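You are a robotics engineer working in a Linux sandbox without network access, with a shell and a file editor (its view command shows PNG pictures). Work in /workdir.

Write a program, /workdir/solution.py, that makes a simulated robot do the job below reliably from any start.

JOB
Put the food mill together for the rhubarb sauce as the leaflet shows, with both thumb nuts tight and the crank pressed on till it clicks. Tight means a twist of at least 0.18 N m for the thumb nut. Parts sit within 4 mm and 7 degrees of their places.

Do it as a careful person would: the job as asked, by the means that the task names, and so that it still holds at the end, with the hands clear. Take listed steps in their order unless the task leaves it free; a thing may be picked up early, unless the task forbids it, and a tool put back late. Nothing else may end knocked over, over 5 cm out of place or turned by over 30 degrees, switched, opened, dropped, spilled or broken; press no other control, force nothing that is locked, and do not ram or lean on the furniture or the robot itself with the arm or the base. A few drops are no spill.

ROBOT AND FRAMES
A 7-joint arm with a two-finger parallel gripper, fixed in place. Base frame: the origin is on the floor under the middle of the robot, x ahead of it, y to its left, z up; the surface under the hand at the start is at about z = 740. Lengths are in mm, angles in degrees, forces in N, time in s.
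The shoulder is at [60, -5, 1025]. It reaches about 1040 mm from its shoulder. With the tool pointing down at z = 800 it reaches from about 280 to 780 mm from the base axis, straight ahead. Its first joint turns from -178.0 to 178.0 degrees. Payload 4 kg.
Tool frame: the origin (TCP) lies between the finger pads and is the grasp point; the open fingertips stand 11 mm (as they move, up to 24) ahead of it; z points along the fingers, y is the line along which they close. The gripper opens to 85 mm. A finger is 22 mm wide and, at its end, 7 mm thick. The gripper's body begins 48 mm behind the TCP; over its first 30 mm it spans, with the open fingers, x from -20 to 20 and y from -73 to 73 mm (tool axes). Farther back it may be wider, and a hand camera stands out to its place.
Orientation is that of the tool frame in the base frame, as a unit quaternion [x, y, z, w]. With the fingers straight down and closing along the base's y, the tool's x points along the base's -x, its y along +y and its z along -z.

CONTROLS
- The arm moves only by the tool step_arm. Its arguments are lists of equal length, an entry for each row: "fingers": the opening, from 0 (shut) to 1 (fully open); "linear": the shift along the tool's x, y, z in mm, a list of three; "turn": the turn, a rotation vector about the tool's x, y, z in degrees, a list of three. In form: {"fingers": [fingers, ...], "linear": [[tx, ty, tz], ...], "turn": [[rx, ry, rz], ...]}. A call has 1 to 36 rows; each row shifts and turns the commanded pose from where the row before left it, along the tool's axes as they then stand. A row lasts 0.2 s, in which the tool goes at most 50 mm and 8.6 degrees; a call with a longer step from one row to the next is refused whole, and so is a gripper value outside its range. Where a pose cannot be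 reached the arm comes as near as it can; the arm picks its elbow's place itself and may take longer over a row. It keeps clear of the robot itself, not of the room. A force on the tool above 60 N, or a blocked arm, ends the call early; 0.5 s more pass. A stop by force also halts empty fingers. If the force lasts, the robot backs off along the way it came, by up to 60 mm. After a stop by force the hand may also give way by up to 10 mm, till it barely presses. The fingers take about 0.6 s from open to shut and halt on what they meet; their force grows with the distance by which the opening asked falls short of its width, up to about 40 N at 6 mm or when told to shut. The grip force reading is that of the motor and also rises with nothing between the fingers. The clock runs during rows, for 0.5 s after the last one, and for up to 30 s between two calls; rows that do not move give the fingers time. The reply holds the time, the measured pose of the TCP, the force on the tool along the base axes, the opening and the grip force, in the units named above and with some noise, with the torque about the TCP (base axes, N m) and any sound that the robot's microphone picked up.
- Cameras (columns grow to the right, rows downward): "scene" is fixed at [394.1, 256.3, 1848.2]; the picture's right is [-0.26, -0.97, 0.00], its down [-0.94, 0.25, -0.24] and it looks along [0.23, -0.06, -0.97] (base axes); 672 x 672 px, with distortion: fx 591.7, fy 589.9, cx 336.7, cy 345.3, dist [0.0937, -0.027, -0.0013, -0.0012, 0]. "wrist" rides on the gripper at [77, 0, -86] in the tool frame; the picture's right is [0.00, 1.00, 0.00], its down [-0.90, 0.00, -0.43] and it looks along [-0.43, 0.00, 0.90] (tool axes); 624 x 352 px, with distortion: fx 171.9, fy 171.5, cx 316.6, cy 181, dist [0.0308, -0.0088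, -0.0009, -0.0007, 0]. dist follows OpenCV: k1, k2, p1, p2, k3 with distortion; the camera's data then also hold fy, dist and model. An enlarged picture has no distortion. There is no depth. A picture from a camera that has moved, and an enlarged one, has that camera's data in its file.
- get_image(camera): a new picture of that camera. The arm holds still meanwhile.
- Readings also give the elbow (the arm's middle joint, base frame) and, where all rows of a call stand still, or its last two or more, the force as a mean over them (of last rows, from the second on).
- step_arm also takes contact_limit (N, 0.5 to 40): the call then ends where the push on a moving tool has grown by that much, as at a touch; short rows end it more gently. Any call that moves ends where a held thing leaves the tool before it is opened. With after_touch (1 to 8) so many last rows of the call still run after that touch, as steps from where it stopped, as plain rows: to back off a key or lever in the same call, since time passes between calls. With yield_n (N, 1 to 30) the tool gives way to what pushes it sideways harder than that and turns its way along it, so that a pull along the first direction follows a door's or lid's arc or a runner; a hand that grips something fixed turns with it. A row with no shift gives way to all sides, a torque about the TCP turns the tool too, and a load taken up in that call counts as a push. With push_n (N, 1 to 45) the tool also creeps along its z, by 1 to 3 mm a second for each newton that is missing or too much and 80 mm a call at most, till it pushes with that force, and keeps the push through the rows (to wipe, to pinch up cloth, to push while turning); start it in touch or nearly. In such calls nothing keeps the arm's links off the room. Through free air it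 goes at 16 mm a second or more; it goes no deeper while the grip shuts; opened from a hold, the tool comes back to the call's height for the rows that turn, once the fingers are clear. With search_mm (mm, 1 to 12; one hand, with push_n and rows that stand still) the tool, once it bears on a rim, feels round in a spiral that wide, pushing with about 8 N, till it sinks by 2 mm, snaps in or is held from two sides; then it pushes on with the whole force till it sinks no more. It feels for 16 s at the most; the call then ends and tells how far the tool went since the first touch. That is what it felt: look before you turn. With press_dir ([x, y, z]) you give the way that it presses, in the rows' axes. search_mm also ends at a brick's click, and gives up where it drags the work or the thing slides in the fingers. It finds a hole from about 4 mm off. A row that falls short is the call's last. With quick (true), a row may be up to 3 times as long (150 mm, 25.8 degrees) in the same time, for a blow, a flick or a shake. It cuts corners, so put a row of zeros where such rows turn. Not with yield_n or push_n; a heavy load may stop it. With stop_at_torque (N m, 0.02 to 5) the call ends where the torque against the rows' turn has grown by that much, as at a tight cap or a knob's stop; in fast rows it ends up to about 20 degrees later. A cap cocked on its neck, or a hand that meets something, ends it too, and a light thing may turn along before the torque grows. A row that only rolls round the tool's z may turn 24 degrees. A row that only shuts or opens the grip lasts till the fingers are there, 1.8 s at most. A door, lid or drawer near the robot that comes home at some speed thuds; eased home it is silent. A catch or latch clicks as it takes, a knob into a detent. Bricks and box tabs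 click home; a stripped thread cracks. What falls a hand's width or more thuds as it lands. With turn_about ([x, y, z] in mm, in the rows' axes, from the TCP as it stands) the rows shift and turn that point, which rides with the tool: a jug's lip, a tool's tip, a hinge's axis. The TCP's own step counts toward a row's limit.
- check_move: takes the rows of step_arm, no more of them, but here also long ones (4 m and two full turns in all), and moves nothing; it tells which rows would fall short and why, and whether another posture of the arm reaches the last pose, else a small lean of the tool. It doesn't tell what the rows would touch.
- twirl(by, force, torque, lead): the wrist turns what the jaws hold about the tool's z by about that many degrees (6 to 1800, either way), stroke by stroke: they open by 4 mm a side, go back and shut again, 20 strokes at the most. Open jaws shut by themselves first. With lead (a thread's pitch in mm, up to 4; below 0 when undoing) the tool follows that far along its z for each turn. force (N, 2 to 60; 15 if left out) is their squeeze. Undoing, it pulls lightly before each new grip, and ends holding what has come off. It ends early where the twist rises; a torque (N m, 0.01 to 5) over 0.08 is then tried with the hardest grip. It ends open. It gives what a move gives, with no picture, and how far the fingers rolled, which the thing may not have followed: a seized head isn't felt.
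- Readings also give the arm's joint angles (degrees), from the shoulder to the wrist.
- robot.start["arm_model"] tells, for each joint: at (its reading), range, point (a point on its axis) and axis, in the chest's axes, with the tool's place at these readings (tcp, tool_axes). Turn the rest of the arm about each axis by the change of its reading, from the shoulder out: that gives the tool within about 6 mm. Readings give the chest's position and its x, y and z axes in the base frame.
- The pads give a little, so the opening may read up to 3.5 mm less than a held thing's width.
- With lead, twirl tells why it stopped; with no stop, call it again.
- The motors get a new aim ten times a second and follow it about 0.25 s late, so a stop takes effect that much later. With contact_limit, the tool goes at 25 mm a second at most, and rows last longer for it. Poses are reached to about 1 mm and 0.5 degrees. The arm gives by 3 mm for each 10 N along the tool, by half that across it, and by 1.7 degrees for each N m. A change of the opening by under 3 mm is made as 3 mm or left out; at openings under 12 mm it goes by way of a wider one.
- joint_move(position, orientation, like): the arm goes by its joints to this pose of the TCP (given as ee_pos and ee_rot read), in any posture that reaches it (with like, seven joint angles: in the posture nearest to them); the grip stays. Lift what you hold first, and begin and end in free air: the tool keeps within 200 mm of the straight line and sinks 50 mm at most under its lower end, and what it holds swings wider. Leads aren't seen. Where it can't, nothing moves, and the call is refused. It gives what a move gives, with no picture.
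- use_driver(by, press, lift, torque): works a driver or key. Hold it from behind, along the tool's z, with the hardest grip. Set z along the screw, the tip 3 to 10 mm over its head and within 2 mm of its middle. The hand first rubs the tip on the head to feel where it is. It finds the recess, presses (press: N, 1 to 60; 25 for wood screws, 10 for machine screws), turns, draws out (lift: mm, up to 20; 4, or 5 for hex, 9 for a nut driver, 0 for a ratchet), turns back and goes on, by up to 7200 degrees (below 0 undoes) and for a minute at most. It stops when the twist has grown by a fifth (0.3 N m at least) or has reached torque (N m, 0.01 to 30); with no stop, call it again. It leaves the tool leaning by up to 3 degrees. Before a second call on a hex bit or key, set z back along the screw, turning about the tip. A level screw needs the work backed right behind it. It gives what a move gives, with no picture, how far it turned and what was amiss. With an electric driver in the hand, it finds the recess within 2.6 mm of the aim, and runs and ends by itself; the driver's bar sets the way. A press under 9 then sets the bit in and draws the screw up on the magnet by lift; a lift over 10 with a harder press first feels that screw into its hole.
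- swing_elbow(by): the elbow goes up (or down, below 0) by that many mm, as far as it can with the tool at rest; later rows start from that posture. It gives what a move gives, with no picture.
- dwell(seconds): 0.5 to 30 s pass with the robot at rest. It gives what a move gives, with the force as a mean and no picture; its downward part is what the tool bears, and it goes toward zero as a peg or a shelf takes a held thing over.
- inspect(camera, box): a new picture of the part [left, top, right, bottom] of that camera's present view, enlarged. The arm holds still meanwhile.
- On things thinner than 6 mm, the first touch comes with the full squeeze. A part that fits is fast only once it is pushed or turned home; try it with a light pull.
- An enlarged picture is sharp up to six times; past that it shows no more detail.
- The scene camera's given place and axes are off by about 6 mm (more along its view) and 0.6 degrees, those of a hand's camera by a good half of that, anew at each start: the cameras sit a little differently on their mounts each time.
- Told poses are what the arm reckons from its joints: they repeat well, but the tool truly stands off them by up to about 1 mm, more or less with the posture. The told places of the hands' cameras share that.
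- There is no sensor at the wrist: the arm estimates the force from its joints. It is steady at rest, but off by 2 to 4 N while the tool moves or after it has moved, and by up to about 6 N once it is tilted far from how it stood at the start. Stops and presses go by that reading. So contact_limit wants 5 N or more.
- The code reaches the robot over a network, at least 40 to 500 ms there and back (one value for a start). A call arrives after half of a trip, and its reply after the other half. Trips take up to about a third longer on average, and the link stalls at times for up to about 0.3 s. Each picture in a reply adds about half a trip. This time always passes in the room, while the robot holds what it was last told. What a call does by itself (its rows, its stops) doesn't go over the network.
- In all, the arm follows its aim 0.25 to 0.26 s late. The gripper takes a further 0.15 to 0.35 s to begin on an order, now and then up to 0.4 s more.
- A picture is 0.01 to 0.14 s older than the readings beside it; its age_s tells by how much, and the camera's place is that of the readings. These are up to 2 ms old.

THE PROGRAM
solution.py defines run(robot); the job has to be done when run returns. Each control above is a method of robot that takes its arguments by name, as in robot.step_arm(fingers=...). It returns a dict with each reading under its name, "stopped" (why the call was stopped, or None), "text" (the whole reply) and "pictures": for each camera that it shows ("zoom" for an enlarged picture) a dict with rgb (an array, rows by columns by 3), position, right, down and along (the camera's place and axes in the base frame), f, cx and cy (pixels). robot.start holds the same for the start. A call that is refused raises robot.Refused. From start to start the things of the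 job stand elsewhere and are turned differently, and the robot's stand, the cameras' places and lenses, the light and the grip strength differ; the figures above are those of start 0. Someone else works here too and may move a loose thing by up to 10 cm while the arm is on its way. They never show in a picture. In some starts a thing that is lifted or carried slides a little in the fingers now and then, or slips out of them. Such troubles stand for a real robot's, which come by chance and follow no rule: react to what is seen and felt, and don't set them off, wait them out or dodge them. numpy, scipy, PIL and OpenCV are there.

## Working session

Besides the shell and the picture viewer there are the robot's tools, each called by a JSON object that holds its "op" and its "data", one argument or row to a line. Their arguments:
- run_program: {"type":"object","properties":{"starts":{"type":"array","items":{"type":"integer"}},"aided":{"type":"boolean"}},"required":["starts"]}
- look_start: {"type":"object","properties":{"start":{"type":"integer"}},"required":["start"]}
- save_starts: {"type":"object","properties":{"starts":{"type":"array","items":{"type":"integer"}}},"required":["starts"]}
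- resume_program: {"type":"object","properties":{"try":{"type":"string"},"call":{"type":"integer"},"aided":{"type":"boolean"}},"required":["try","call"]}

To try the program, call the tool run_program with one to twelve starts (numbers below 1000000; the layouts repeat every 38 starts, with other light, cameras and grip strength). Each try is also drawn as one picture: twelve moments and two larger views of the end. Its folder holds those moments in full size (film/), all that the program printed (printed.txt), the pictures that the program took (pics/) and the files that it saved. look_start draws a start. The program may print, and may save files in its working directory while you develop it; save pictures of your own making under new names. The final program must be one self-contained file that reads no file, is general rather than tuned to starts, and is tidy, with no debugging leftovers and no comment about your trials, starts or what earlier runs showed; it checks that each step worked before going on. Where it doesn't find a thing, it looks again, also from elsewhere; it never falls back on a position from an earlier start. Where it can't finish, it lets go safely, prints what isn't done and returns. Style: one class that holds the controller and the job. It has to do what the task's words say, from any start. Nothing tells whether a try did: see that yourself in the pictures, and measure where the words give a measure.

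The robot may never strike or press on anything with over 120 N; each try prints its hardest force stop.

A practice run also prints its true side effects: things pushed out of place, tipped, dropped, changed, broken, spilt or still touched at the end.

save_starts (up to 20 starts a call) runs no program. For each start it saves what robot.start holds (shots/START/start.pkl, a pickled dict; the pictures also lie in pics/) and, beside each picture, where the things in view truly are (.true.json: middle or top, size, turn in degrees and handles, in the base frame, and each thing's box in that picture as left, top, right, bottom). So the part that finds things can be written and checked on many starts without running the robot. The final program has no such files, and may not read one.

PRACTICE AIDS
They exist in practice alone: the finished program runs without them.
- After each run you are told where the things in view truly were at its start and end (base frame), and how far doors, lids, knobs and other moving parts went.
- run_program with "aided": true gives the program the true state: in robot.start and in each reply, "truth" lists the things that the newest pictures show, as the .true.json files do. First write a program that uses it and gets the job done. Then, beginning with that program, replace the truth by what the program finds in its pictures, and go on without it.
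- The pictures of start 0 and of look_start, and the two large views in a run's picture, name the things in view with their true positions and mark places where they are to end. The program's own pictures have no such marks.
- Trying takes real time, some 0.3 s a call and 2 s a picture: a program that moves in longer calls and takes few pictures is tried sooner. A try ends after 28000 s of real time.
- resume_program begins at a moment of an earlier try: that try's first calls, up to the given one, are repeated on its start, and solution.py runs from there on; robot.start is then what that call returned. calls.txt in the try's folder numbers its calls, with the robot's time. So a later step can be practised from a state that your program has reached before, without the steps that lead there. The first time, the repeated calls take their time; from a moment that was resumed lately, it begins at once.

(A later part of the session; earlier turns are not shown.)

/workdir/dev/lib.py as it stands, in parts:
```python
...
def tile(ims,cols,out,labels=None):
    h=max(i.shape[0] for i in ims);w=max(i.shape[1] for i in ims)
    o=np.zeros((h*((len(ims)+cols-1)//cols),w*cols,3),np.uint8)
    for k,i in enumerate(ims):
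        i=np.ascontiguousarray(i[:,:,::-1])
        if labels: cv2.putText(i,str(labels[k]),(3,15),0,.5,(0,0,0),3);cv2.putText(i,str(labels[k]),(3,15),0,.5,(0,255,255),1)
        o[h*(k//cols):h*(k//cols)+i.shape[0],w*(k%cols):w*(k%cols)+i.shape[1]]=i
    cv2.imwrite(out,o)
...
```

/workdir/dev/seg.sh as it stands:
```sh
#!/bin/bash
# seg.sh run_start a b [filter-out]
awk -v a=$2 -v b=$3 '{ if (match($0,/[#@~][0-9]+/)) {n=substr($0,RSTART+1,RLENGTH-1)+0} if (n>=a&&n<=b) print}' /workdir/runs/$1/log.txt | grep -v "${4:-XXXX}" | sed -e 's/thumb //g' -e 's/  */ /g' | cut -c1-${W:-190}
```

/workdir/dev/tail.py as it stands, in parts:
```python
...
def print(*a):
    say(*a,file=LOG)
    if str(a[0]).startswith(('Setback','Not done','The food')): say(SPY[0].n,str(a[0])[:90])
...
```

{"op": "run_program", "data": {
  "starts": [38,44,45,49,50,51,52,53,54,55,56,57],
  "aided": true
}}

```text
start 38: the program ran to its end; ended at 1887 s after 886 calls; force stops 0; side effects: none; picture: runs/020_start38/film.png
truly, at the start (base frame, mm): mill stand middle [734.0, 162.0, 755.0], turned -92.0 degrees; mill leg middle [526.0, 347.0, 790.0], turned 84.0 degrees; mill leg middle [576.0, 342.0, 790.0], turned 84.0 degrees; mill leg middle [626.0, 337.0, 790.0], turned 84.0 degrees; sauce bowl middle [517.0, 523.0, 771.0], turned 29.0 degrees; mill pan middle [759.0, 547.0, 784.0], turned 53.0 degrees; sieve disc middle [690.0, -50.0, 759.0], turned 91.0 degrees; mill paddle middle [554.0, -12.0, 793.0], turned 118.0 degrees; mill spring middle [608.0, -191.0, 759.0], turned 10.0 degrees; mill bridge middle [780.0, -118.0, 759.0], turned -89.0 degrees; thumb nut middle [604.0, -243.0, 756.0], turned -78.0 degrees; thumb nut middle [744.0, -269.0, 752.0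], turned 175.0 degrees; mill crank middle [532.0, -276.0, 757.0], turned -179.0 degrees; mill parts board middle [660.0, -120.0, 750.0], turned -89.0 degrees
truly, at the end (base frame, mm): mill stand middle [734.0, 162.0, 755.0], turned -92.0 degrees; mill leg middle [698.0, 102.0, 794.0], turned -159.0 degrees; mill leg middle [700.0, 223.0, 794.0], turned -156.0 degrees; sauce bowl middle [734.0, 162.0, 775.0], turned -106.0 degrees; mill pan middle [730.0, 169.0, 861.0], turned 28.0 degrees; sieve disc middle [734.0, 163.0, 840.0], turned 16.0 degrees; mill paddle middle [734.0, 163.0, 877.0], turned -153.0 degrees; mill spring middle [735.0, 164.0, 871.0], turned 70.0 degrees; mill bridge middle [734.0, 162.0, 886.0], turned 29.0 degrees; thumb nut middle [799.0, 197.0, 897.0], turned 73.0 degrees; thumb nut middle [668.0, 126.0, 897.0], turned -51.0 degrees; mill crank middle [715.0, 152.0, 928.0], turned -151.0 degrees
787 Setback: the crank is no longer where it was
886 The food mill is put together.

start 44: the program ran to its end; ended at 1641 s after 890 calls; force stops 0; side effects: none; picture: runs/020_start44/film.png
truly, at the start (base frame, mm): mill stand middle [583.0, 104.0, 755.0], turned -97.0 degrees; mill leg middle [481.0, 275.0, 790.0], turned 94.0 degrees; mill leg middle [531.0, 279.0, 790.0], turned 94.0 degrees; mill leg middle [581.0, 283.0, 790.0], turned 94.0 degrees; sauce bowl middle [436.0, 408.0, 771.0], turned 41.0 degrees; mill pan middle [678.0, 378.0, 784.0], turned 100.0 degrees; sieve disc middle [594.0, -60.0, 759.0], turned 163.0 degrees; mill paddle middle [543.0, -268.0, 793.0], turned 95.0 degrees; mill spring middle [464.0, -109.0, 759.0], turned 62.0 degrees; mill bridge middle [720.0, -170.0,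 759.0], turned -90.0 degrees; thumb nut middle [458.0, -292.0, 755.0], turned 66.0 degrees; thumb nut middle [620.0, -318.0, 748.0], turned -65.0 degrees; mill crank middle [604.0, -186.0, 760.0], turned -148.0 degrees; mill pan board middle [583.0, 383.0, 751.0], turned -86.0 degrees
truly, at the end (base frame, mm): mill stand middle [583.0, 104.0, 755.0], turned -97.0 degrees; mill leg middle [541.0, 48.0, 795.0], turned -161.0 degrees; mill leg middle [652.0, 96.0, 794.0], turned -160.0 degrees; mill leg middle [555.0, 169.0, 794.0], turned -155.0 degrees; sauce bowl middle [583.0, 104.0, 775.0], turned 102.0 degrees; mill pan middle [580.0, 112.0, 861.0], turned 23.0 degrees; sieve disc middle [583.0, 106.0, 840.0], turned -84.0 degrees; mill paddle middle [583.0, 106.0, 878.0], turned -155.0 degrees; mill spring middle [584.0, 106.0, 871.0], turned 162.0 degrees; mill bridge middle [583.0, 105.0, 886.0], turned -157.0 degrees; thumb nut middle [651.0, 133.0, 897.0], turned 164.0 degrees; thumb nut middle [515.0, 75.0, 897.0], turned 113.0 degrees; mill crank middle [604.0, 115.0, 928.0], turned 24.0 degrees
166 Setback: no way to take hold of the leg
394 Setback: the spring is no longer where it was
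890 The food mill is put together.

start 45: the program ran to its end; ended at 2051 s after 1128 calls; force stops 0; side effects: none; picture: runs/020_start45/film.png
truly, at the start (base frame, mm): mill stand middle [526.0, 146.0, 755.0], turned 29.0 degrees; mill leg middle [489.0, 330.0, 790.0], turned 87.0 degrees; mill leg middle [539.0, 327.0, 790.0], turned 87.0 degrees; mill leg middle [589.0, 324.0, 790.0], turned 87.0 degrees; sauce bowl middle [505.0, 497.0, 771.0], turned -112.0 degrees; mill pan middle [695.0, 492.0, 784.0], turned 120.0 degrees; sieve disc middle [526.0, -245.0, 759.0], turned 32.0 degrees; mill paddle middle [483.0, -31.0, 794.0], turned -95.0 degrees; mill spring middle [551.0, -161.0, 759.0], turned 85.0 degrees; mill bridge middle [720.0, -120.0, 759.0], turned -90.0 degrees; thumb nut middle [448.0, -116.0, 755.0], turned -17.0 degrees; thumb nut middle [631.0, -164.0, 756.0], turned 87.0 degrees; mill crank middle [743.0, 18.0, 755.0], turned 136.0 degrees; mill parts board middle [600.0, -120.0, 750.0], turned -90.0 degrees
truly, at the end (base frame, mm): mill stand middle [526.0, 146.0, 755.0], turned 29.0 degrees; mill leg middle [490.0, 86.0, 795.0], turned -152.0 degrees; mill leg middle [492.0, 208.0, 794.0], turned -154.0 degrees; sauce bowl middle [527.0, 146.0, 775.0], turned -44.0 degrees; mill pan middle [522.0, 154.0, 861.0], turned 29.0 degrees; sieve disc middle [526.0, 148.0, 840.0], turned 148.0 degrees; mill paddle middle [526.0, 148.0, 878.0], turned -150.0 degrees; mill spring middle [526.0, 147.0, 871.0], turned -155.0 degrees; mill bridge middle [526.0, 147.0, 886.0], turned -150.0 degrees; thumb nut middle [591.0, 182.0, 897.0], turned -155.0 degrees; thumb nut middle [462.0, 110.0, 898.0], turned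 -2.0 degrees; mill crank middle [545.0, 159.0, 928.0], turned 30.0 degrees
141 Setback: stopped in row 5: the held thing left the tool; the commanded pose is now the mea
175 Setback: no way to take hold of the leg
347 Setback: stopped in row 4: the held thing left the tool; the commanded pose is now the mea
429 Setback: stopped in row 4: the held thing left the tool; the commanded pose is now the mea
666 Setback: the thumb nut is not to be seen in its place
1009 Setback: stopped in row 3: the held thing left the tool; the commanded pose is now the mea
1128 The food mill is put together.

start 49: the program ran to its end; ended at 1577 s after 860 calls; force stops 0; side effects: none; picture: runs/020_start49/film.png
truly, at the start (base frame, mm): mill stand middle [499.0, 194.0, 755.0], turned -89.0 degrees; mill leg middle [406.0, 407.0, 790.0], turned 96.0 degrees; mill leg middle [455.0, 412.0, 790.0], turned 96.0 degrees; mill leg middle [505.0, 417.0, 790.0], turned 96.0 degrees; sauce bowl middle [364.0, 571.0, 771.0], turned -169.0 degrees; mill pan middle [566.0, 545.0, 784.0], turned 4.0 degrees; sieve disc middle [537.0, -186.0, 759.0], turned 29.0 degrees; mill paddle middle [360.0, 0.0, 793.0], turned 18.0 degrees; mill spring middle [455.0, -201.0, 759.0], turned 127.0 degrees; mill bridge middle [620.0, -70.0, 759.0], turned -90.0 degrees; thumb nut middle [516.0, 75.0, 749.0], turned 169.0 degrees; thumb nut middle [481.0, 5.0, 756.0], turned -177.0 degrees; mill crank middle [346.0, -168.0, 755.0], turned -32.0 degrees; mill pan board middle [506.0, 518.0, 751.0], turned -84.0 degrees; food mill leaflet middle [817.0, 228.0, 873.0], turned -83.0 degrees
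truly, at the end (base frame, mm): mill stand middle [499.0, 194.0, 755.0], turned -89.0 degrees; mill leg middle [465.0, 134.0, 795.0], turned -133.0 degrees; mill leg middle [569.0, 196.0, 794.0], turned -146.0 degrees; mill leg middle [463.0, 255.0, 794.0], turned -135.0 degrees; sauce bowl middle [500.0, 194.0, 775.0], turned 52.0 degrees; mill pan middle [495.0, 202.0, 861.0], turned 31.0 degrees; sieve disc middle [498.0, 195.0, 840.0], turned 150.0 degrees; mill paddle middle [498.0, 195.0, 878.0], turned 31.0 degrees; mill spring middle [498.0, 196.0, 871.0], turned -114.0 degrees; mill bridge middle [499.0, 195.0, 886.0], turned -149.0 degrees; thumb nut middle [562.0, 233.0, 897.0], turned -36.0 degrees; thumb nut middle [435.0, 157.0, 897.0], turned -98.0 degrees; mill crank middle [517.0, 206.0, 928.0], turned 31.0 degrees
860 The food mill is put together.

start 50: the program ran to its end; ended at 1673 s after 853 calls; force stops 0; side effects: none; picture: runs/020_start50/film.png
truly, at the start (base frame, mm): mill stand middle [585.0, 207.0, 755.0], turned 12.0 degrees; mill leg middle [456.0, 391.0, 790.0], turned 92.0 degrees; mill leg middle [506.0, 392.0, 790.0], turned 92.0 degrees; mill leg middle [556.0, 394.0, 790.0], turned 92.0 degrees; sauce bowl middle [424.0, 555.0, 771.0], turned -55.0 degrees; mill pan middle [618.0, 583.0, 784.0], turned 24.0 degrees; sieve disc middle [596.0, 9.0, 759.0], turned 86.0 degrees; mill paddle middle [420.0, 73.0, 793.0], turned 173.0 degrees; mill spring middle [442.0, -132.0, 759.0], turned -87.0 degrees; mill bridge middle [680.0, -67.0, 759.0], turned -94.0 degrees; thumb nut middle [530.0, -71.0, 756.0], turned -149.0 degrees; thumb nut middle [381.0, -151.0, 748.0], turned 22.0 degrees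; mill crank middle [592.0, -76.0, 760.0], turned 176.0 degrees; mill pan board middle [563.0, 495.0, 751.0], turned -88.0 degrees; mill parts board middle [560.0, -58.0, 750.0], turned -94.0 degrees
truly, at the end (base frame, mm): mill stand middle [585.0, 207.0, 755.0], turned 12.0 degrees; mill leg middle [570.0, 276.0, 794.0], turned -163.0 degrees; mill leg middle [534.0, 160.0, 795.0], turned -158.0 degrees; mill leg middle [652.0, 186.0, 794.0], turned -163.0 degrees; sauce bowl middle [586.0, 207.0, 775.0], turned -14.0 degrees; mill pan middle [584.0, 216.0, 861.0], turned 12.0 degrees; sieve disc middle [586.0, 208.0, 840.0], turned -164.0 degrees; mill paddle middle [587.0, 208.0, 877.0], turned -167.0 degrees; mill spring middle [587.0, 208.0, 871.0], turned 15.0 degrees; mill bridge middle [586.0, 208.0, 886.0], turned -168.0 degrees; thumb nut middle [513.0, 192.0, 897.0], turned -72.0 degrees; thumb nut middle [658.0, 223.0, 897.0], turned 116.0 degrees; mill crank middle [608.0, 213.0, 928.0], turned 13.0 degrees
384 Setback: the spring is not in the fingers
853 The food mill is put together.

start 51: the program ran to its end; ended at 1664 s after 834 calls; force stops 0; side effects: none; picture: runs/020_start51/film.png
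truly, at the start (base frame, mm): mill stand middle [519.0, 140.0, 755.0], turned 10.0 degrees; mill leg middle [477.0, 317.0, 790.0], turned 87.0 degrees; mill leg middle [527.0, 315.0, 790.0], turned 87.0 degrees; mill leg middle [577.0, 313.0, 790.0], turned 87.0 degrees; sauce bowl middle [484.0, 431.0, 771.0], turned 4.0 degrees; mill pan middle [713.0, 495.0, 784.0], turned -39.0 degrees; sieve disc middle [620.0, -89.0, 759.0], turned 176.0 degrees; mill paddle middle [456.0, -29.0, 793.0], turned 155.0 degrees; mill spring middle [540.0, -154.0, 759.0], turned -29.0 degrees; mill bridge middle [722.0, -123.0, 759.0], turned -90.0 degrees; thumb nut middle [430.0, -119.0, 748.0], turned 90.0 degrees; thumb nut middle [497.0, -197.0, 755.0], turned 121.0 degrees; mill crank middle [578.0, -244.0, 759.0], turned -41.0 degrees; mill parts board middle [602.0, -123.0, 750.0], turned -90.0 degrees
truly, at the end (base frame, mm): mill stand middle [519.0, 140.0, 755.0], turned 10.0 degrees; mill leg middle [506.0, 209.0, 794.0], turned -165.0 degrees; mill leg middle [465.0, 95.0, 794.0], turned 172.0 degrees; sauce bowl middle [520.0, 142.0, 775.0], turned 24.0 degrees; mill pan middle [512.0, 134.0, 861.0], turned 130.0 degrees; sieve disc middle [519.0, 139.0, 840.0], turned 83.0 degrees; mill paddle middle [519.0, 140.0, 877.0], turned -51.0 degrees; mill spring middle [519.0, 139.0, 871.0], turned -131.0 degrees; mill bridge middle [519.0, 140.0, 886.0], turned -50.0 degrees; thumb nut middle [566.0, 83.0, 897.0], turned -103.0 degrees; thumb nut middle [471.0, 196.0, 897.0], turned 118.0 degrees; mill crank middle [533.0, 123.0, 928.0], turned -50.0 degrees
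834 The food mill is put together.

start 52: the program ran to its end; ended at 1831 s after 948 calls; force stops 0; side effects: none; picture: runs/020_start52/film.png
truly, at the start (base frame, mm): mill stand middle [582.0, 256.0, 755.0], turned 175.0 degrees; mill leg middle [422.0, 412.0, 790.0], turned 93.0 degrees; mill leg middle [472.0, 415.0, 790.0], turned 93.0 degrees; mill leg middle [522.0, 418.0, 790.0], turned 93.0 degrees; sauce bowl middle [395.0, 534.0, 771.0], turned -150.0 degrees; mill pan middle [592.0, 562.0, 784.0], turned -87.0 degrees; sieve disc middle [564.0, 100.0, 759.0], turned 175.0 degrees; mill paddle middle [365.0, 4.0, 787.0], turned -41.0 degrees; mill spring middle [531.0, 26.0, 759.0], turned 47.0 degrees; mill bridge middle [670.0, -20.0, 759.0], turned -90.0 degrees; thumb nut middle [553.0, -151.0, 756.0], turned -148.0 degrees; thumb nut middle [459.0, -170.0, 748.0], turned 22.0 degrees; mill crank middle [621.0, -126.0, 760.0], turned 55.0 degrees; mill parts board middle [550.0, -20.0, 750.0], turned -90.0 degrees
truly, at the end (base frame, mm): mill stand middle [582.0, 256.0, 755.0], turned 175.0 degrees; mill leg middle [576.0, 186.0, 794.0], turned 10.0 degrees; mill leg middle [525.0, 296.0, 794.0], turned -107.0 degrees; mill leg middle [646.0, 285.0, 794.0], turned 15.0 degrees; sauce bowl middle [582.0, 256.0, 775.0], turned -30.0 degrees; mill pan middle [581.0, 247.0, 861.0], turned 174.0 degrees; sieve disc middle [582.0, 255.0, 840.0], turned 107.0 degrees; mill paddle middle [583.0, 256.0, 877.0], turned -5.0 degrees; mill spring middle [584.0, 257.0, 871.0], turned -36.0 degrees; mill bridge middle [582.0, 255.0, 886.0], turned 174.0 degrees; thumb nut middle [656.0, 249.0, 897.0], turned -163.0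 degrees; thumb nut middle [509.0, 263.0, 897.0], turned 99.0 degrees; mill crank middle [605.0, 253.0, 928.0], turned -7.0 degrees
817 Setback: the crank did not go in
868 Setback: the crank did not go in
948 The food mill is put together.

start 53: the program ran to its end; ended at 1960 s after 841 calls; force stops 0; side effects: none; picture: runs/020_start53/film.png
truly, at the start (base frame, mm): mill stand middle [572.0, 134.0, 755.0], turned 3.0 degrees; mill leg middle [453.0, 327.0, 790.0], turned 92.0 degrees; mill leg middle [503.0, 328.0, 790.0], turned 92.0 degrees; mill leg middle [552.0, 330.0, 790.0], turned 92.0 degrees; sauce bowl middle [429.0, 455.0, 771.0], turned 171.0 degrees; mill pan middle [640.0, 506.0, 784.0], turned -48.0 degrees; sieve disc middle [584.0, -139.0, 759.0], turned 92.0 degrees; mill paddle middle [403.0, 4.0, 793.0], turned 51.0 degrees; mill spring middle [384.0, -227.0, 751.0], turned -52.0 degrees; mill bridge middle [670.0, -120.0, 759.0], turned -90.0 degrees; thumb nut middle [581.0, -263.0, 751.0], turned -8.0 degrees; thumb nut middle [468.0, -262.0, 752.0], turned -70.0 degrees; mill crank middle [648.0, -247.0, 760.0], turned -164.0 degrees; mill parts board middle [550.0, -120.0, 750.0], turned -90.0 degrees
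truly, at the end (base frame, mm): mill stand middle [572.0, 134.0, 755.0], turned 3.0 degrees; mill leg middle [514.0, 96.0, 794.0], turned -178.0 degrees; mill leg middle [568.0, 204.0, 794.0], turned -173.0 degrees; sauce bowl middle [574.0, 134.0, 775.0], turned -135.0 degrees; mill pan middle [572.0, 143.0, 861.0], turned 3.0 degrees; sieve disc middle [571.0, 134.0, 840.0], turned -178.0 degrees; mill paddle middle [572.0, 134.0, 877.0], turned 3.0 degrees; mill spring middle [572.0, 134.0, 871.0], turned 48.0 degrees; mill bridge middle [572.0, 135.0, 886.0], turned -177.0 degrees; thumb nut middle [646.0, 138.0, 897.0], turned 163.0 degrees; thumb nut middle [498.0, 131.0, 897.0], turned 14.0 degrees; mill crank middle [594.0, 135.0, 928.0], turned 2.0 degrees
841 The food mill is put together.

start 54: the program ran to its end; ended at 1734 s after 941 calls; force stops 0; side effects: none; picture: runs/020_start54/film.png
truly, at the start (base frame, mm): mill stand middle [667.0, 144.0, 755.0], turned 98.0 degrees; mill leg middle [505.0, 316.0, 790.0], turned 93.0 degrees; mill leg middle [555.0, 319.0, 790.0], turned 93.0 degrees; mill leg middle [605.0, 322.0, 790.0], turned 93.0 degrees; sauce bowl middle [456.0, 449.0, 771.0], turned 10.0 degrees; mill pan middle [638.0, 544.0, 784.0], turned 77.0 degrees; sieve disc middle [630.0, -50.0, 759.0], turned 90.0 degrees; mill paddle middle [515.0, -50.0, 793.0], turned -90.0 degrees; mill spring middle [427.0, -69.0, 749.0], turned -90.0 degrees; mill bridge middle [720.0, -120.0, 759.0], turned -90.0 degrees; thumb nut middle [534.0, -266.0, 749.0], turned -27.0 degrees; thumb nut middle [450.0, -123.0, 756.0], turned -138.0 degrees; mill crank middle [649.0, -172.0, 760.0], turned -2.0 degrees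; mill parts board middle [600.0, -120.0, 750.0], turned -90.0 degrees
truly, at the end (base frame, mm): mill stand middle [667.0, 144.0, 755.0], turned 98.0 degrees; mill leg middle [598.0, 134.0, 794.0], turned -6.0 degrees; mill leg middle [693.0, 210.0, 794.0], turned -4.0 degrees; sauce bowl middle [667.0, 144.0, 775.0], turned -164.0 degrees; mill pan middle [670.0, 152.0, 861.0], turned -22.0 degrees; sieve disc middle [668.0, 144.0, 840.0], turned 159.0 degrees; mill paddle middle [667.0, 144.0, 877.0], turned 162.0 degrees; mill spring middle [667.0, 144.0, 871.0], turned -43.0 degrees; mill bridge middle [668.0, 144.0, 886.0], turned 158.0 degrees; thumb nut middle [736.0, 117.0, 897.0], turned 78.0 degrees; thumb nut middle [598.0, 172.0, 897.0], turned -104.0 degrees; mill crank middle [688.0, 135.0, 928.0], turned -23.0 degrees
249 Setback: stopped in row 4: the held thing left the tool; the commanded pose is now the mea
250 Setback: stopped in row 1: the held thing left the tool; the commanded pose is now the mea
374 Setback: stopped in row 5: the held thing left the tool; the commanded pose is now the mea
941 The food mill is put together.

start 55: the program ran to its end; ended at 1823 s after 993 calls; force stops 0; side effects: none; picture: runs/020_start55/film.png
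truly, at the start (base frame, mm): mill stand middle [538.0, 208.0, 755.0], turned -83.0 degrees; mill leg middle [440.0, 382.0, 790.0], turned 93.0 degrees; mill leg middle [490.0, 385.0, 790.0], turned 93.0 degrees; mill leg middle [540.0, 387.0, 790.0], turned 93.0 degrees; sauce bowl middle [435.0, 555.0, 771.0], turned -63.0 degrees; mill pan middle [613.0, 611.0, 784.0], turned -13.0 degrees; sieve disc middle [605.0, -52.0, 759.0], turned -169.0 degrees; mill paddle middle [382.0, -19.0, 784.0], turned -100.0 degrees; mill spring middle [560.0, -216.0, 759.0], turned 89.0 degrees; mill bridge middle [688.0, -96.0, 759.0], turned -90.0 degrees; thumb nut middle [487.0, 79.0, 748.0], turned 3.0 degrees; thumb nut middle [535.0, 77.0, 748.0], turned -52.0 degrees; mill crank middle [638.0, -216.0, 760.0], turned -161.0 degrees; mill parts board middle [568.0, -95.0, 750.0], turned -90.0 degrees
truly, at the end (base frame, mm): mill stand middle [538.0, 208.0, 755.0], turned -83.0 degrees; mill leg middle [495.0, 263.0, 794.0], turned -147.0 degrees; mill leg middle [511.0, 143.0, 794.0], turned -142.0 degrees; sauce bowl middle [539.0, 208.0, 775.0], turned 23.0 degrees; mill pan middle [533.0, 214.0, 861.0], turned 38.0 degrees; sieve disc middle [538.0, 209.0, 840.0], turned -49.0 degrees; mill paddle middle [539.0, 209.0, 877.0], turned 39.0 degrees; mill spring middle [539.0, 209.0, 871.0], turned -25.0 degrees; mill bridge middle [539.0, 208.0, 886.0], turned -142.0 degrees; thumb nut middle [597.0, 253.0, 897.0], turned 123.0 degrees; thumb nut middle [480.0, 162.0, 897.0], turned -7.0 degrees; mill crank middle [556.0, 223.0, 928.0], turned 38.0 degrees
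219 Setback: the held thing left the tool; the commanded pose is now the measured one
457 Setback: stopped in row 15: the held thing left the tool; the commanded pose is now the me
731 Setback: the thumb nut is no longer where it was
993 The food mill is put together.

start 56: the program ran to its end; ended at 1927 s after 974 calls; force stops 0; side effects: none; picture: runs/020_start56/film.png
truly, at the start (base frame, mm): mill stand middle [512.0, 110.0, 755.0], turned -88.0 degrees; mill leg middle [400.0, 259.0, 790.0], turned 90.0 degrees; mill leg middle [450.0, 259.0, 790.0], turned 90.0 degrees; mill leg middle [500.0, 259.0, 790.0], turned 90.0 degrees; sauce bowl middle [368.0, 380.0, 771.0], turned -107.0 degrees; mill pan middle [578.0, 431.0, 784.0], turned -176.0 degrees; sieve disc middle [538.0, -58.0, 759.0], turned 5.0 degrees; mill paddle middle [370.0, -42.0, 793.0], turned -100.0 degrees; mill spring middle [428.0, -196.0, 759.0], turned -80.0 degrees; mill bridge middle [620.0, -170.0, 759.0], turned -90.0 degrees; thumb nut middle [359.0, -188.0, 756.0], turned -49.0 degrees; thumb nut middle [475.0, -320.0, 748.0], turned 76.0 degrees; mill crank middle [488.0, -262.0, 760.0], turned -137.0 degrees; mill parts board middle [500.0, -170.0, 750.0], turned -90.0 degrees
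truly, at the end (base frame, mm): mill stand middle [512.0, 110.0, 755.0], turned -88.0 degrees; mill leg middle [480.0, 47.0, 794.0], turned -8.0 degrees; mill leg middle [474.0, 168.0, 794.0], turned -147.0 degrees; sauce bowl middle [512.0, 110.0, 775.0], turned -84.0 degrees; mill pan middle [508.0, 102.0, 861.0], turned 152.0 degrees; sieve disc middle [512.0, 110.0, 840.0], turned -81.0 degrees; mill paddle middle [512.0, 111.0, 877.0], turned 152.0 degrees; mill bridge middle [513.0, 109.0, 886.0], turned 152.0 degrees; thumb nut middle [578.0, 75.0, 897.0], turned 117.0 degrees; thumb nut middle [446.0, 143.0, 897.0], turned 144.0 degrees; mill crank middle [674.0, -459.0, 751.0], turned 92.0 degrees
379 Setback: stopped in row 3: the held thing left the tool; the commanded pose is now the mea
822 Setback: stopped in row 4: the held thing left the tool; the commanded pose is now the mea
872 Setback: stopped in row 23: the held thing left the tool; the commanded pose is now the me
912 Setback: no way to take hold of the crank
930 Setback: no way to take hold of the crank
948 Setback: no way to take hold of the crank
966 Setback: no way to take hold of the crank
974 Not done: crank

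start 57: the program ran to its end; ended at 1669 s after 887 calls; force stops 0; side effects: none; picture: runs/020_start57/film.png
truly, at the start (base frame, mm): mill stand middle [575.0, 189.0, 755.0], turned 72.0 degrees; mill leg middle [490.0, 360.0, 790.0], turned 90.0 degrees; mill leg middle [540.0, 360.0, 790.0], turned 90.0 degrees; mill leg middle [590.0, 360.0, 790.0], turned 90.0 degrees; sauce bowl middle [508.0, 509.0, 771.0], turned -109.0 degrees; mill pan middle [730.0, 534.0, 784.0], turned -125.0 degrees; sieve disc middle [630.0, 0.0, 759.0], turned 90.0 degrees; mill paddle middle [515.0, 0.0, 793.0], turned -90.0 degrees; mill spring middle [596.0, -84.0, 759.0], turned -65.0 degrees; mill bridge middle [720.0, -70.0, 759.0], turned -90.0 degrees; thumb nut middle [437.0, 43.0, 751.0], turned 150.0 degrees; thumb nut middle [432.0, -113.0, 748.0], turned -172.0 degrees; mill crank middle [680.0, -211.0, 756.0], turned 155.0 degrees
truly, at the end (base frame, mm): mill stand middle [575.0, 189.0, 755.0], turned 72.0 degrees; mill leg middle [508.0, 211.0, 794.0], turned 13.0 degrees; mill leg middle [627.0, 236.0, 794.0], turned 15.0 degrees; mill leg middle [590.0, 121.0, 794.0], turned -8.0 degrees; sauce bowl middle [576.0, 189.0, 775.0], turned 168.0 degrees; mill pan middle [582.0, 195.0, 861.0], turned -48.0 degrees; sieve disc middle [575.0, 191.0, 840.0], turned 137.0 degrees; mill paddle middle [575.0, 191.0, 877.0], turned 132.0 degrees; mill spring middle [574.0, 191.0, 871.0], turned -27.0 degrees; mill bridge middle [576.0, 190.0, 886.0], turned 132.0 degrees; thumb nut middle [526.0, 245.0, 897.0], turned -110.0 degrees; thumb nut middle [625.0, 134.0, 897.0], turned -151.0 degrees; mill crank middle [590.0, 174.0,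 928.0], turned -49.0 degrees
375 Setback: the spring is no longer where it was
887 The food mill is put together.
```

```bash
cd /workdir; W=210 dev/seg.sh 020_start56 795 915 "swing\|set_fingers"
```

```text
@798 measure nut share 0.79 at [577.3 74.7 897.2] tilt 3.2 yaw 2.8 moved [0.7 3.2] err [-0.7 -0.3 0.2] ttilt 0 tyaw 117
== begin 11 crank call 798 rt 3001 cpu 368
@806 measure bridge share 0.85 at [512.3 109.1 885.1] tilt 0.0 yaw -27.7 moved [1.2 0.2] err [-0.7 0.1 -0.9] ttilt 0 tyaw 152
@806 measure paddle share 0.91 at [512.2 110.5 876.5] tilt 0.0 yaw -27.4 moved [0.4 0.4] err [ 0.2 -0.5 -0.5] ttilt 0 tyaw 152
@813 measure crank share 0.82 at [ 488.2 -261.9 759.6] tilt 80.0 yaw -137.4 moved [3.2 1.2] err [ 0.2 0.1 -0.4] ttilt 81 tyaw -137
 #820 reach_for t1626 p[460.4,-261.7,775.8] F[-1.3,0.6,1.3] w34.4 g0.0 q[-25,42,-4,131,138,31,22] cont=9
@821 pre crank share 0.80 at [ 488.6 -262.2 759.6] tilt 80.0 yaw -137.4 moved [0.5 0. ] err [ 0.6 -0.2 -0.4] ttilt 81 tyaw -137
 #822 rise t1629 p[459.5,-261.1,808.7] F[0.1,-0.1,1.5] w0.0 g29.5 q[-23,36,-1,131,134,25,27] stopped in row 4: the held thing left the tool; the commanded pose is 
Setback: stopped in row 4: the held thing left the tool; the commanded pose is now the measured one
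 #823 rise t1631 p[459.6,-260.6,840.6] F[-0.1,-0.6,2.2] w0.0 g29.5 q[-18,30,5,130,126,19,35]
@845 survey stand 0.86 [512 109] t0; leaflet 0.89 [731 164] t1; board 0.89 [ 501 -172] t0; board 0.80 [510 358] t0; crank 1.20 [ 486 -259] t81;
== begin 11 crank call 845 rt 3090 cpu 391
@854 measure bridge share 0.71 at [512.4 109.3 885.1] tilt 0.0 yaw -27.6 moved [0.3 0. ] err [-0.6 0.3 -0.9] ttilt 0 tyaw 152
@854 measure paddle share 0.88 at [512. 110.5 876.6] tilt 0.0 yaw -27.4 moved [0.4 0. ] err [ 0. -0.5 -0.4] ttilt 0 tyaw 152
@861 measure crank share 0.82 at [ 485. -258. 759.3] tilt 80.0 yaw -139.6 moved [3.1 1.3] err [-0. -0. -0.7] ttilt 81 tyaw -140
 #868 reach_for t1707 p[455.5,-259.1,776.1] F[0.2,-0.5,3.7] w34.8 g0.1 q[-51,48,-34,134,136,45,29] cont=9
@869 pre crank share 0.77 at [ 486.2 -258.9 759.3] tilt 80.0 yaw -139.6 moved [1.5 0. ] err [ 1.2 -0.9 -0.7] ttilt 81 tyaw -140
 #870 rise t1710 p[455.8,-259.6,807.6] F[-0.4,0.1,0.2] w21.6 g39.6 q[-51,41,-34,133,130,39,33]
@871 hold crank share 0.75 at [ 485.3 -258.5 791.9] tilt 79.2 yaw -139.0 moved [1.9 1.1] err [ 0.3 -0.5 0.9] ttilt 81 tyaw -140
 in hand vs plan [-0.31 0.01 -1.86 -0.05 1.06 -0.98] pitch 45 bite 3 lean 35
Setback: stopped in row 23: the held thing left the tool; the commanded pose is now the measured one
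 #873 rise t1718 p[484.3,-374.1,851.7] F[-0.5,-0.2,1.8] w0.0 g31.9 q[-45,48,-37,108,96,65,-26]
 ~881 truth new mill crank [674.0, -459.0, 751.0] 92.0 162
@895 survey stand 0.86 [512 109] t0; leaflet 0.89 [731 164] t1; board 0.89 [ 501 -172] t0; board 0.80 [510 358] t0; crank 1.11 [ 672 -454] t162;
== begin 11 crank call 895 rt 3196 cpu 410
@904 measure bridge share 0.69 at [512.3 109.3 885.1] tilt 0.0 yaw -27.6 moved [0.2 0. ] err [-0.7 0.3 -0.9] ttilt 0 tyaw 152
@904 measure paddle share 0.89 at [512.1 110.8 876.6] tilt 0.0 yaw -27.6 moved [0.4 0.2] err [ 0.1 -0.2 -0.4] ttilt 0 tyaw 152
@912 measure crank share 0.72 at [ 674.1 -459.1 749.9] tilt 163.1 yaw 91.2 moved [9. 3.] err [ 0.1 -0.1 -1.1] ttilt 162 tyaw 92
Setback: no way to take hold of the crank
 #913 rise t1780 p[619.3,-354.3,867.6] F[-0.6,0.4,1.8] w0.0 g32.3 q[-10,44,34,92,-51,26,-54]
== begin 11 crank call 913 rt 3254 cpu 424
```

```bash
cd /workdir && W=200 dev/seg.sh 020_start45 625 720 "swing\|set_fingers\|twist"; grep "stroke" runs/020_start45/log.txt | cut -c1-200 | awk '$7>0.08'
```

```text
@628 measure nut share 0.89 at [ 630.8 -164.8 754.3] tilt 1.5 yaw 3.8 moved [2.9 1.5] err [-0.2 -0.8 -1.7] ttilt 0 tyaw 87
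 #633 reach_for t1111 p[631.0,-165.0,774.6] F[-0.6,1.9,0.0] w38.4 g0.0 q[-16,54,0,72,0,54,20] cont=9
@634 pre nut share 0.89 at [ 630.8 -164.6 754.3] tilt 0.0 yaw -86.2 moved [0.2 0. ] err [-0.2 -0.6 -1.7] ttilt 0 tyaw 87
 #635 rise t1114 p[630.8,-164.8,807.0] F[-0.3,1.0,-2.9] w25.2 g28.8 q[-16,52,0,71,0,57,20]
@636 hold nut share 0.89 at [ 630.6 -164.8 786.4] tilt 0.0 yaw -86.2 moved [0.3 0. ] err [-0.4 -0.8 -1.6] ttilt 0 tyaw 87
 in hand vs plan [-0.16 -0.03 0.3 0.11 0. -0.1 ] pitch 0 bite 6 lean 0
@642 mill bridge share 0.89 at [527.4 146.5 884.9] tilt 0.0 yaw 28.8 moved [0.3 0. ] err [ 0.4 -0.5 -1.1] ttilt 0 tyaw -151
@643 hold nut share 0.86 at [592.7 182.4 925.1] tilt 0.3 yaw 28.9 moved [0.3 0. ] err [ 0.7 -0.6 -1.9] ttilt 0 tyaw -158
 in hand vs plan [-0.16 -0.03 0.56 0.12 0.02 -0.09] pitch 0 bite 6 lean 0
 #644 insert t1128 p[592.5,182.3,939.4] F[0.9,0.3,-0.5] w25.2 g29.1 q[18,39,-2,70,1,71,99]
 #645 insert t1129 p[591.9,181.9,928.4] F[0.5,1.1,0.6] w25.2 g28.8 q[18,40,-2,71,1,69,99] cont=8
 #646 insert t1131 p[592.9,182.3,923.6] F[0.5,1.2,3.7] w25.2 g29.0 q[18,40,-2,72,1,68,99] cont=7
 #647 catch_thread t1132 p[592.2,182.4,922.9] F[0.5,0.9,3.4] w25.2 g28.3 q[18,40,-2,72,1,68,99]
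 #648 catch_thread t1133 p[592.7,182.1,922.1] F[0.5,0.6,4.2] w25.2 g29.3 q[18,40,-2,72,1,68,99]
 #649 catch_thread t1134 p[592.6,183.0,921.5] F[0.4,0.9,5.3] w25.2 g28.9 q[18,40,-2,72,1,68,99]
 #650 catch_thread t1138 p[592.9,183.0,921.7] F[0.1,-0.2,5.2] w25.2 g28.2 q[18,40,-2,72,1,68,99]
 #654 rise t1146 p[592.0,182.0,950.3] F[0.6,1.7,-1.1] w37.2 g0.1 q[18,38,-3,69,2,72,98]
 ~657 truth new nut [639.0, 327.0, 756.0] -130.0 0
@660 measure nut share 0.29 at [591.9 182.8 896.4] tilt 18.5 yaw 29.7 moved [ 6.5 18.5] err [ -47.1 -144.2 140.4] ttilt 0 tyaw -130
@660 measure nut share 0.40 at [598.9 165.2 900.5] tilt 91.6 yaw 27.5 moved [18.3 91.6] err [ -40.1 -161.8 144.5] ttilt 0 tyaw -130
@666 measure nut share 0.20 at [589.7 179. 909.5] tilt 16.5 yaw 26.9 moved [ 7.8 16.5] err [ -49.3 -148. 153.5] ttilt 0 tyaw -130
@666 measure nut share 0.41 at [620.7 190.9 903.4] tilt 36.4 yaw 0.1 moved [29.8 36.4] err [ -18.3 -136.1 147.4] ttilt 0 tyaw -130
Setback: the nut is not to be seen in its place
 #667 rise t1176 p[529.4,223.3,1021.7] F[-0.4,-0.2,-1.9] w37.2 g0.0 q[29,12,2,106,8,33,-149]
== begin 9 nut call 667 rt 2330 cpu 419
@675 measure bridge share 0.83 at [526.6 146. 884.9] tilt 0.0 yaw 29.0 moved [0.9 0.2] err [ 0.6 -0. -1.1] ttilt 0 tyaw -151
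@675 measure paddle share 0.91 at [526.9 147.1 876.9] tilt 0.0 yaw 28.8 moved [0.7 0.3] err [ 0.9 0.1 -0.1] ttilt 0 tyaw -151
@682 measure nut share 0.86 at [ 448.4 -116.1 754.7] tilt 3.2 yaw 3.2 moved [2.7 5.1] err [ 0.4 -0.1 -1.3] ttilt 0 tyaw -17
 #687 reach_for t1204 p[447.1,-116.5,775.2] F[0.5,0.5,0.9] w37.2 g0.0 q[-16,37,1,114,-2,28,-98] cont=9
@688 pre nut share 0.88 at [ 447.7 -116.4 754.7] tilt 0.0 yaw 153.3 moved [0.7 0. ] err [-0.3 -0.4 -1.3] ttilt 0 tyaw -17
 #689 rise t1207 p[447.0,-116.6,807.2] F[0.6,2.0,-2.3] w25.2 g28.5 q[-16,33,2,113,-2,34,-98]
@690 hold nut share 0.90 at [ 447.2 -116.2 786. ] tilt 0.0 yaw 153.3 moved [0.6 0. ] err [ 0.2 -0.2 -1. ] ttilt 0 tyaw -17
 in hand vs plan [-0.35 0.03 0.88 -0.12 0.21 -0.19] pitch 0 bite 6 lean 0
@704 mill bridge share 0.92 at [526.5 145.6 884.9] tilt 0.0 yaw 28.9 moved [0.4 0.1] err [ 0.5 -0.4 -1.1] ttilt 0 tyaw -151
@705 hold nut share 0.87 at [591.3 182. 925.2] tilt 0.0 yaw 28.9 moved [0.2 0. ] err [ 0.3 -1. -1.8] ttilt 1 tyaw -141
 in hand vs plan [-0.35 0.03 1.08 -0.13 0.24 -0.2 ] pitch 0 bite 6 lean 0
 #706 insert t1232 p[590.9,181.7,940.8] F[-0.7,1.5,-0.8] w25.2 g29.1 q[19,39,0,70,0,71,100]
 #707 insert t1233 p[591.0,181.9,929.2] F[0.1,1.8,-0.5] w25.2 g29.1 q[19,40,0,71,0,70,100] cont=8
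 #708 insert t1235 p[591.1,182.0,923.1] F[0.4,2.1,1.8] w25.2 g29.2 q[19,40,0,72,0,69,100] cont=7
 #709 catch_thread t1236 p[591.2,182.0,923.0] F[0.4,1.9,3.9] w25.2 g28.5 q[19,40,0,72,0,69,100]
 #710 catch_thread t1240 p[591.5,181.5,923.0] F[-1.2,1.8,4.2] w25.2 g28.8 q[19,40,0,72,0,69,100]
 #714 rise t1248 p[590.5,181.5,953.1] F[0.6,-0.4,-1.7] w37.2 g0.0 q[18,38,-1,69,1,73,99]
 ~717 truth new nut [591.0, 182.0, 903.0] 131.0 0
@720 measure nut share 0.88 at [591.7 181.1 901.9] tilt 1.3 yaw 27.8 moved [1. 1.3] err [ 0.7 -0.9 -1.1] ttilt 0 tyaw 131
@797 stroke 30 total 2160 took 0.15 lean 0 [([526.0, 146.0, 886.0], -151.0), ([591.0, 182.0, 898.0], -140.0)] 0.05 0.02 -0.13 0.08
@802 stroke 18 total 2178 took 0.17 lean 0 [([526.0, 146.0, 886.0], -151.0), ([591.0, 182.0, 897.0], -142.0)] 0.07 0.14 -0.03 -0.05
@807 stroke 22 total 2200 took 0.23 lean 0 [([526.0, 146.0, 886.0], -151.0), ([591.0, 181.0, 897.0], -146.0)] -0.06 0.24 0.01 0.06
@812 stroke 26 total 2226 took 0.25 lean 0 [([526.0, 146.0, 886.0], -151.0), ([591.0, 181.0, 897.0], -149.0)] 0.00 0.31 0.06 0.02
@817 stroke 30 total 2256 took 0.22 lean 0 [([526.0, 146.0, 886.0], -151.0), ([591.0, 181.0, 897.0], -153.0)] 0.02 0.21 -0.01 -0.04
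@822 stroke 34 total 2290 took 0.48 lean 0 [([526.0, 146.0, 886.0], -151.0), ([591.0, 181.0, 897.0], -156.0)] -0.06 0.28 -0.20 0.04
@974 stroke 30 total 2160 took 0.10 lean 0 [([526.0, 146.0, 886.0], -151.0), ([462.0, 110.0, 897.0], 11.0)] 0.03 0.14 0.04 0.01
@979 stroke 18 total 2178 took 0.33 lean 0 [([525.0, 146.0, 886.0], -151.0), ([460.0, 110.0, 897.0], -2.0)] 0.00 0.33 0.00 -0.08
```

```bash
cd /workdir && ls runs/020_start56/v | awk -F_ '$1>=860&&$1<=915' | tr '\n' ' '; W=210 dev/seg.sh 020_start56 869 876; python - <<'EOF'
exec(open('/workdir/dev/lib.py').read())
ims=[cv2.imread(f)[:,:,::-1] for f in sorted(glob.glob('runs/020_start56/v/0871_*.jpg')+glob.glob('runs/020_start56/v/0912_*.jpg'))]
f=sorted(glob.glob('runs/020_start56/film/*'));print(f)
ims.append(cv2.imread(f[-1])[:,:,::-1])
tile([cv2.resize(i,None,fx=600/max(i.shape),fy=600/max(i.shape)) for i in ims],2,'t.png')
EOF
```

```text
0861_measure.pkl 0861_measure_crank0.jpg 0861_measure_crank1.jpg 0869_pre.pkl 0869_pre_crank0.jpg 0871_hold.pkl 0871_hold_crank0.jpg 0895_tiles.pkl 0904_measure.pkl 0904_measure_bridge0.jpg 0904_measure_bridge1.jpg 0904_measure_paddle0.jpg 0904_measure_paddle1.jpg 0912_measure.pkl 0912_measure_crank0.jpg 0912_measure_crank1.jpg  #869 set_fingers t1709 p[455.6,-259.1,776.0] F[0.5,-0.5,3.7] w21.6 g39.8 q[-51,48,-34,134,136,45,29]
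@869 pre crank share 0.77 at [ 486.2 -258.9 759.3] tilt 80.0 yaw -139.6 moved [1.5 0. ] err [ 1.2 -0.9 -0.7] ttilt 81 tyaw -140
 #870 rise t1710 p[455.8,-259.6,807.6] F[-0.4,0.1,0.2] w21.6 g39.6 q[-51,41,-34,133,130,39,33]
@871 hold crank share 0.75 at [ 485.3 -258.5 791.9] tilt 79.2 yaw -139.0 moved [1.9 1.1] err [ 0.3 -0.5 0.9] ttilt 81 tyaw -140
 in hand vs plan [-0.31 0.01 -1.86 -0.05 1.06 -0.98] pitch 45 bite 3 lean 35
 #872 swing t1716 p[484.5,-378.0,819.7] F[0.7,-0.7,1.6] w0.0 g32.0 q[-44,53,-36,108,100,66,-30] stopped in row 23: the held thing left the tool; the commanded pose is
Setback: stopped in row 23: the held thing left the tool; the commanded pose is now the measured one
 #873 rise t1718 p[484.3,-374.1,851.7] F[-0.5,-0.2,1.8] w0.0 g31.9 q[-45,48,-37,108,96,65,-26]
 #874 swing t1720 p[484.2,-331.3,1000.2] F[-0.5,-1.5,0.2] w0.0 g31.9 q[-15,24,1,104,60,51,3]
 #876 swing t1724 p[536.7,-88.3,1010.8] F[-0.6,-1.7,2.7] w0.0 g31.8 q[12,19,0,103,45,57,3]
['runs/020_start56/film/00_0s.png', 'runs/020_start56/film/01_55s.png', 'runs/020_start56/film/02_107s.png', 'runs/020_start56/film/03_194s.png', 'runs/020_start56/film/04_306s.png', 'runs/020_start56/film/05_425s.png', 'runs/020_start56/film/06_656s.png', 'runs/020_start56/film/07_956s.png', 'runs/020_start56/film/08_1179s.png', 'runs/020_start56/film/09_1378s.png', 'runs/020_start56/film/10_1698s.png', 'runs/020_start56/film/11_1927s.png']
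```

View /workdir/t.png

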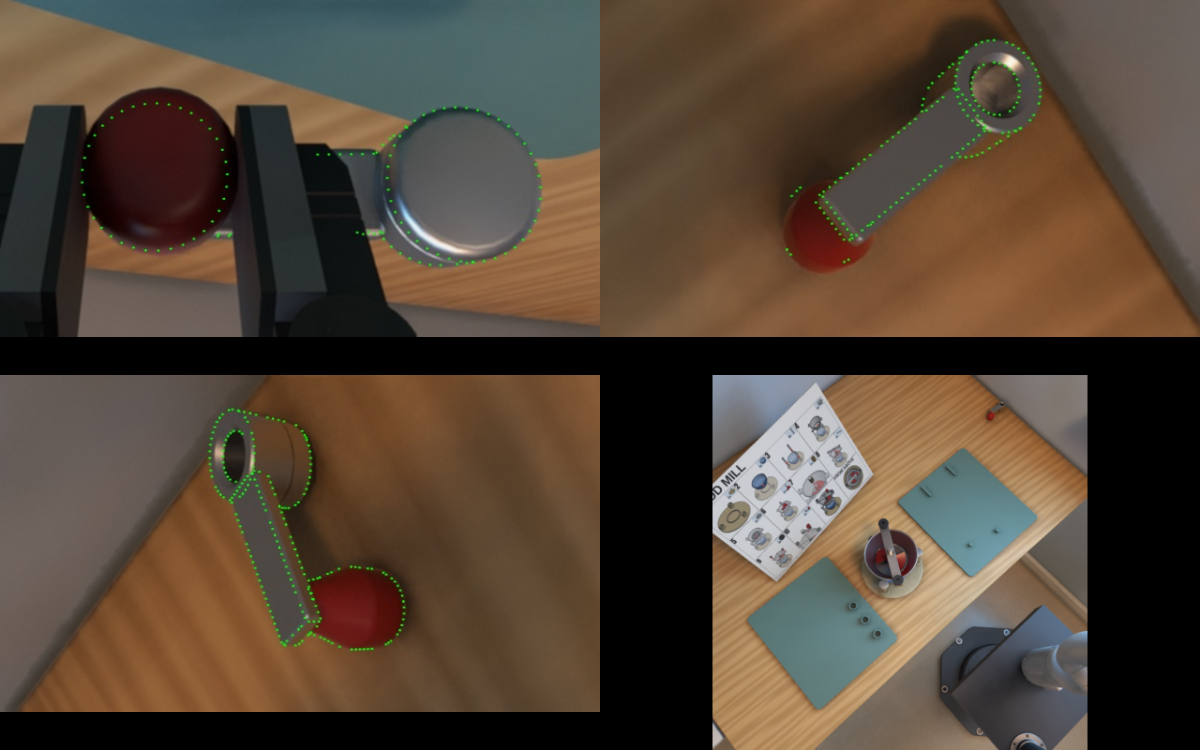

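```bash
cd /workdir && cat > dev/slips.py <<'EOF'
import re,glob,sys,collections
tab=collections.defaultdict(lambda:[0,0])
for f in sorted(sum([glob.glob(f'runs/{r}_start*/log.txt') for r in sys.argv[1:]],[])):
    cur=None; ev=[]
    for l in open(f):
        if ' pre ' in l and l.startswith('@'):
            cur=dict(kind=re.search(r'pre (.*) share',l)[1],tilt=float(re.search(r' tilt (\S+)',l)[1]),n=l.split()[0],g='?',lost=''); ev.append(cur)
        elif 'in hand vs plan' in l and cur and cur['g']=='?': cur['g']=re.search(r'pitch .*',l)[0]
        elif l.startswith('Setback') and cur and not cur['lost'] and ('left the tool' in l or 'not in the fingers' in l or 'did not sit in' in l): cur['lost']=l[9:45].strip()
    for e in ev:
        if e['lost']: print(f[5:16],e)
        m=re.match(r'pitch (\S+) bite (\S+)',e['g']); k=(e['kind'],e['tilt']>40,m and abs(int(m[1]))>20,m and m[2]); tab[k][0]+=1; tab[k][1]+=bool(e['lost'])
for k in sorted(tab,key=str): print(k,tab[k])
EOF
python dev/slips.py 018 020
```

```text
018_start39 {'kind': 'paddle', 'tilt': 0.0, 'n': '@328', 'g': '?', 'lost': 'stopped in row 4: the held thing lef'}
018_start39 {'kind': 'thumb nut', 'tilt': 0.0, 'n': '@496', 'g': 'pitch 0 bite 6 lean 0', 'lost': 'stopped in row 13: the held thing le'}
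018_start46 {'kind': 'sieve disc', 'tilt': 0.0, 'n': '@283', 'g': 'pitch 0 bite 9 lean 0', 'lost': 'the sieve disc is not in the fingers'}
018_start47 {'kind': 'pan', 'tilt': 0.0, 'n': '@248', 'g': 'pitch 0 bite 14 lean 24', 'lost': 'stopped in row 4: the held thing lef'}
018_start47 {'kind': 'crank', 'tilt': 79.1, 'n': '@817', 'g': 'pitch 40 bite 3 lean 39', 'lost': 'stopped in row 5: the held thing lef'}
018_start47 {'kind': 'crank', 'tilt': 80.1, 'n': '@866', 'g': 'pitch 70 bite 3 lean 12', 'lost': 'stopped in row 5: the held thing lef'}
018_start48 {'kind': 'leg', 'tilt': 0.0, 'n': '@216', 'g': 'pitch 10 bite 12 lean 10', 'lost': 'the leg is not in the fingers'}
020_start45 {'kind': 'leg', 'tilt': 0.0, 'n': '@138', 'g': 'pitch 0 bite 12 lean 0', 'lost': 'stopped in row 5: the held thing lef'}
020_start45 {'kind': 'pan', 'tilt': 0.0, 'n': '@346', 'g': '?', 'lost': 'stopped in row 4: the held thing lef'}
020_start45 {'kind': 'sieve disc', 'tilt': 0.0, 'n': '@428', 'g': '?', 'lost': 'stopped in row 4: the held thing lef'}
020_start45 {'kind': 'crank', 'tilt': 98.3, 'n': '@1006', 'g': 'pitch 95 bite 7 lean 3', 'lost': 'stopped in row 3: the held thing lef'}
020_start50 {'kind': 'spring', 'tilt': 0.0, 'n': '@383', 'g': 'pitch 0 bite 8 lean 0', 'lost': 'the spring is not in the fingers'}
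020_start54 {'kind': 'pan', 'tilt': 0.0, 'n': '@248', 'g': '?', 'lost': 'stopped in row 4: the held thing lef'}
020_start54 {'kind': 'paddle', 'tilt': 0.0, 'n': '@371', 'g': 'pitch 0 bite 12 lean 0', 'lost': 'stopped in row 5: the held thing lef'}
020_start55 {'kind': 'leg', 'tilt': 0.0, 'n': '@216', 'g': 'pitch 0 bite 12 lean 0', 'lost': 'the held thing left the tool; the co'}
020_start55 {'kind': 'spring', 'tilt': 0.0, 'n': '@454', 'g': 'pitch 0 bite 8 lean 0', 'lost': 'stopped in row 15: the held thing le'}
020_start56 {'kind': 'spring', 'tilt': 0.0, 'n': '@374', 'g': 'pitch 0 bite 8 lean 0', 'lost': 'stopped in row 3: the held thing lef'}
020_start56 {'kind': 'crank', 'tilt': 80.0, 'n': '@821', 'g': '?', 'lost': 'stopped in row 4: the held thing lef'}
020_start56 {'kind': 'crank', 'tilt': 80.0, 'n': '@869', 'g': 'pitch 45 bite 3 lean 35', 'lost': 'stopped in row 23: the held thing le'}
('bowl', False, False, '11') [21, 0]
('bridge', False, False, '7') [21, 0]
('crank', False, False, '4') [1, 0]
('crank', False, False, '7') [17, 0]
('crank', True, None, None) [1, 1]
('crank', True, True, '3') [10, 3]
('crank', True, True, '5') [7, 0]
('crank', True, True, '7') [4, 1]
('leg', False, False, '12') [66, 3]
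('leg', True, True, '-1') [1, 0]
('paddle', False, False, '12') [21, 1]
('paddle', False, None, None) [1, 1]
('paddle', False, True, '12') [1, 0]
('pan', False, False, '14') [22, 1]
('pan', False, None, None) [2, 2]
('sieve disc', False, False, '9') [22, 1]
('sieve disc', False, None, None) [1, 1]
('spring', False, False, '5') [2, 0]
('spring', False, False, '8') [22, 3]
('spring', True, True, '0') [4, 0]
('thumb nut', False, False, '2') [2, 0]
('thumb nut', False, False, '4') [2, 0]
('thumb nut', False, False, '6') [32, 1]
('thumb nut', False, True, '6') [2, 0]
('thumb nut', True, True, '1') [1, 0]
('thumb nut', True, True, '2') [2, 0]
('thumb nut', True, True, '3') [1, 0]
('thumb nut', True, True, '4') [2, 0]
('thumb nut', True, True, '5') [1, 0]
('thumb nut', True, True, '6') [2, 0]
```

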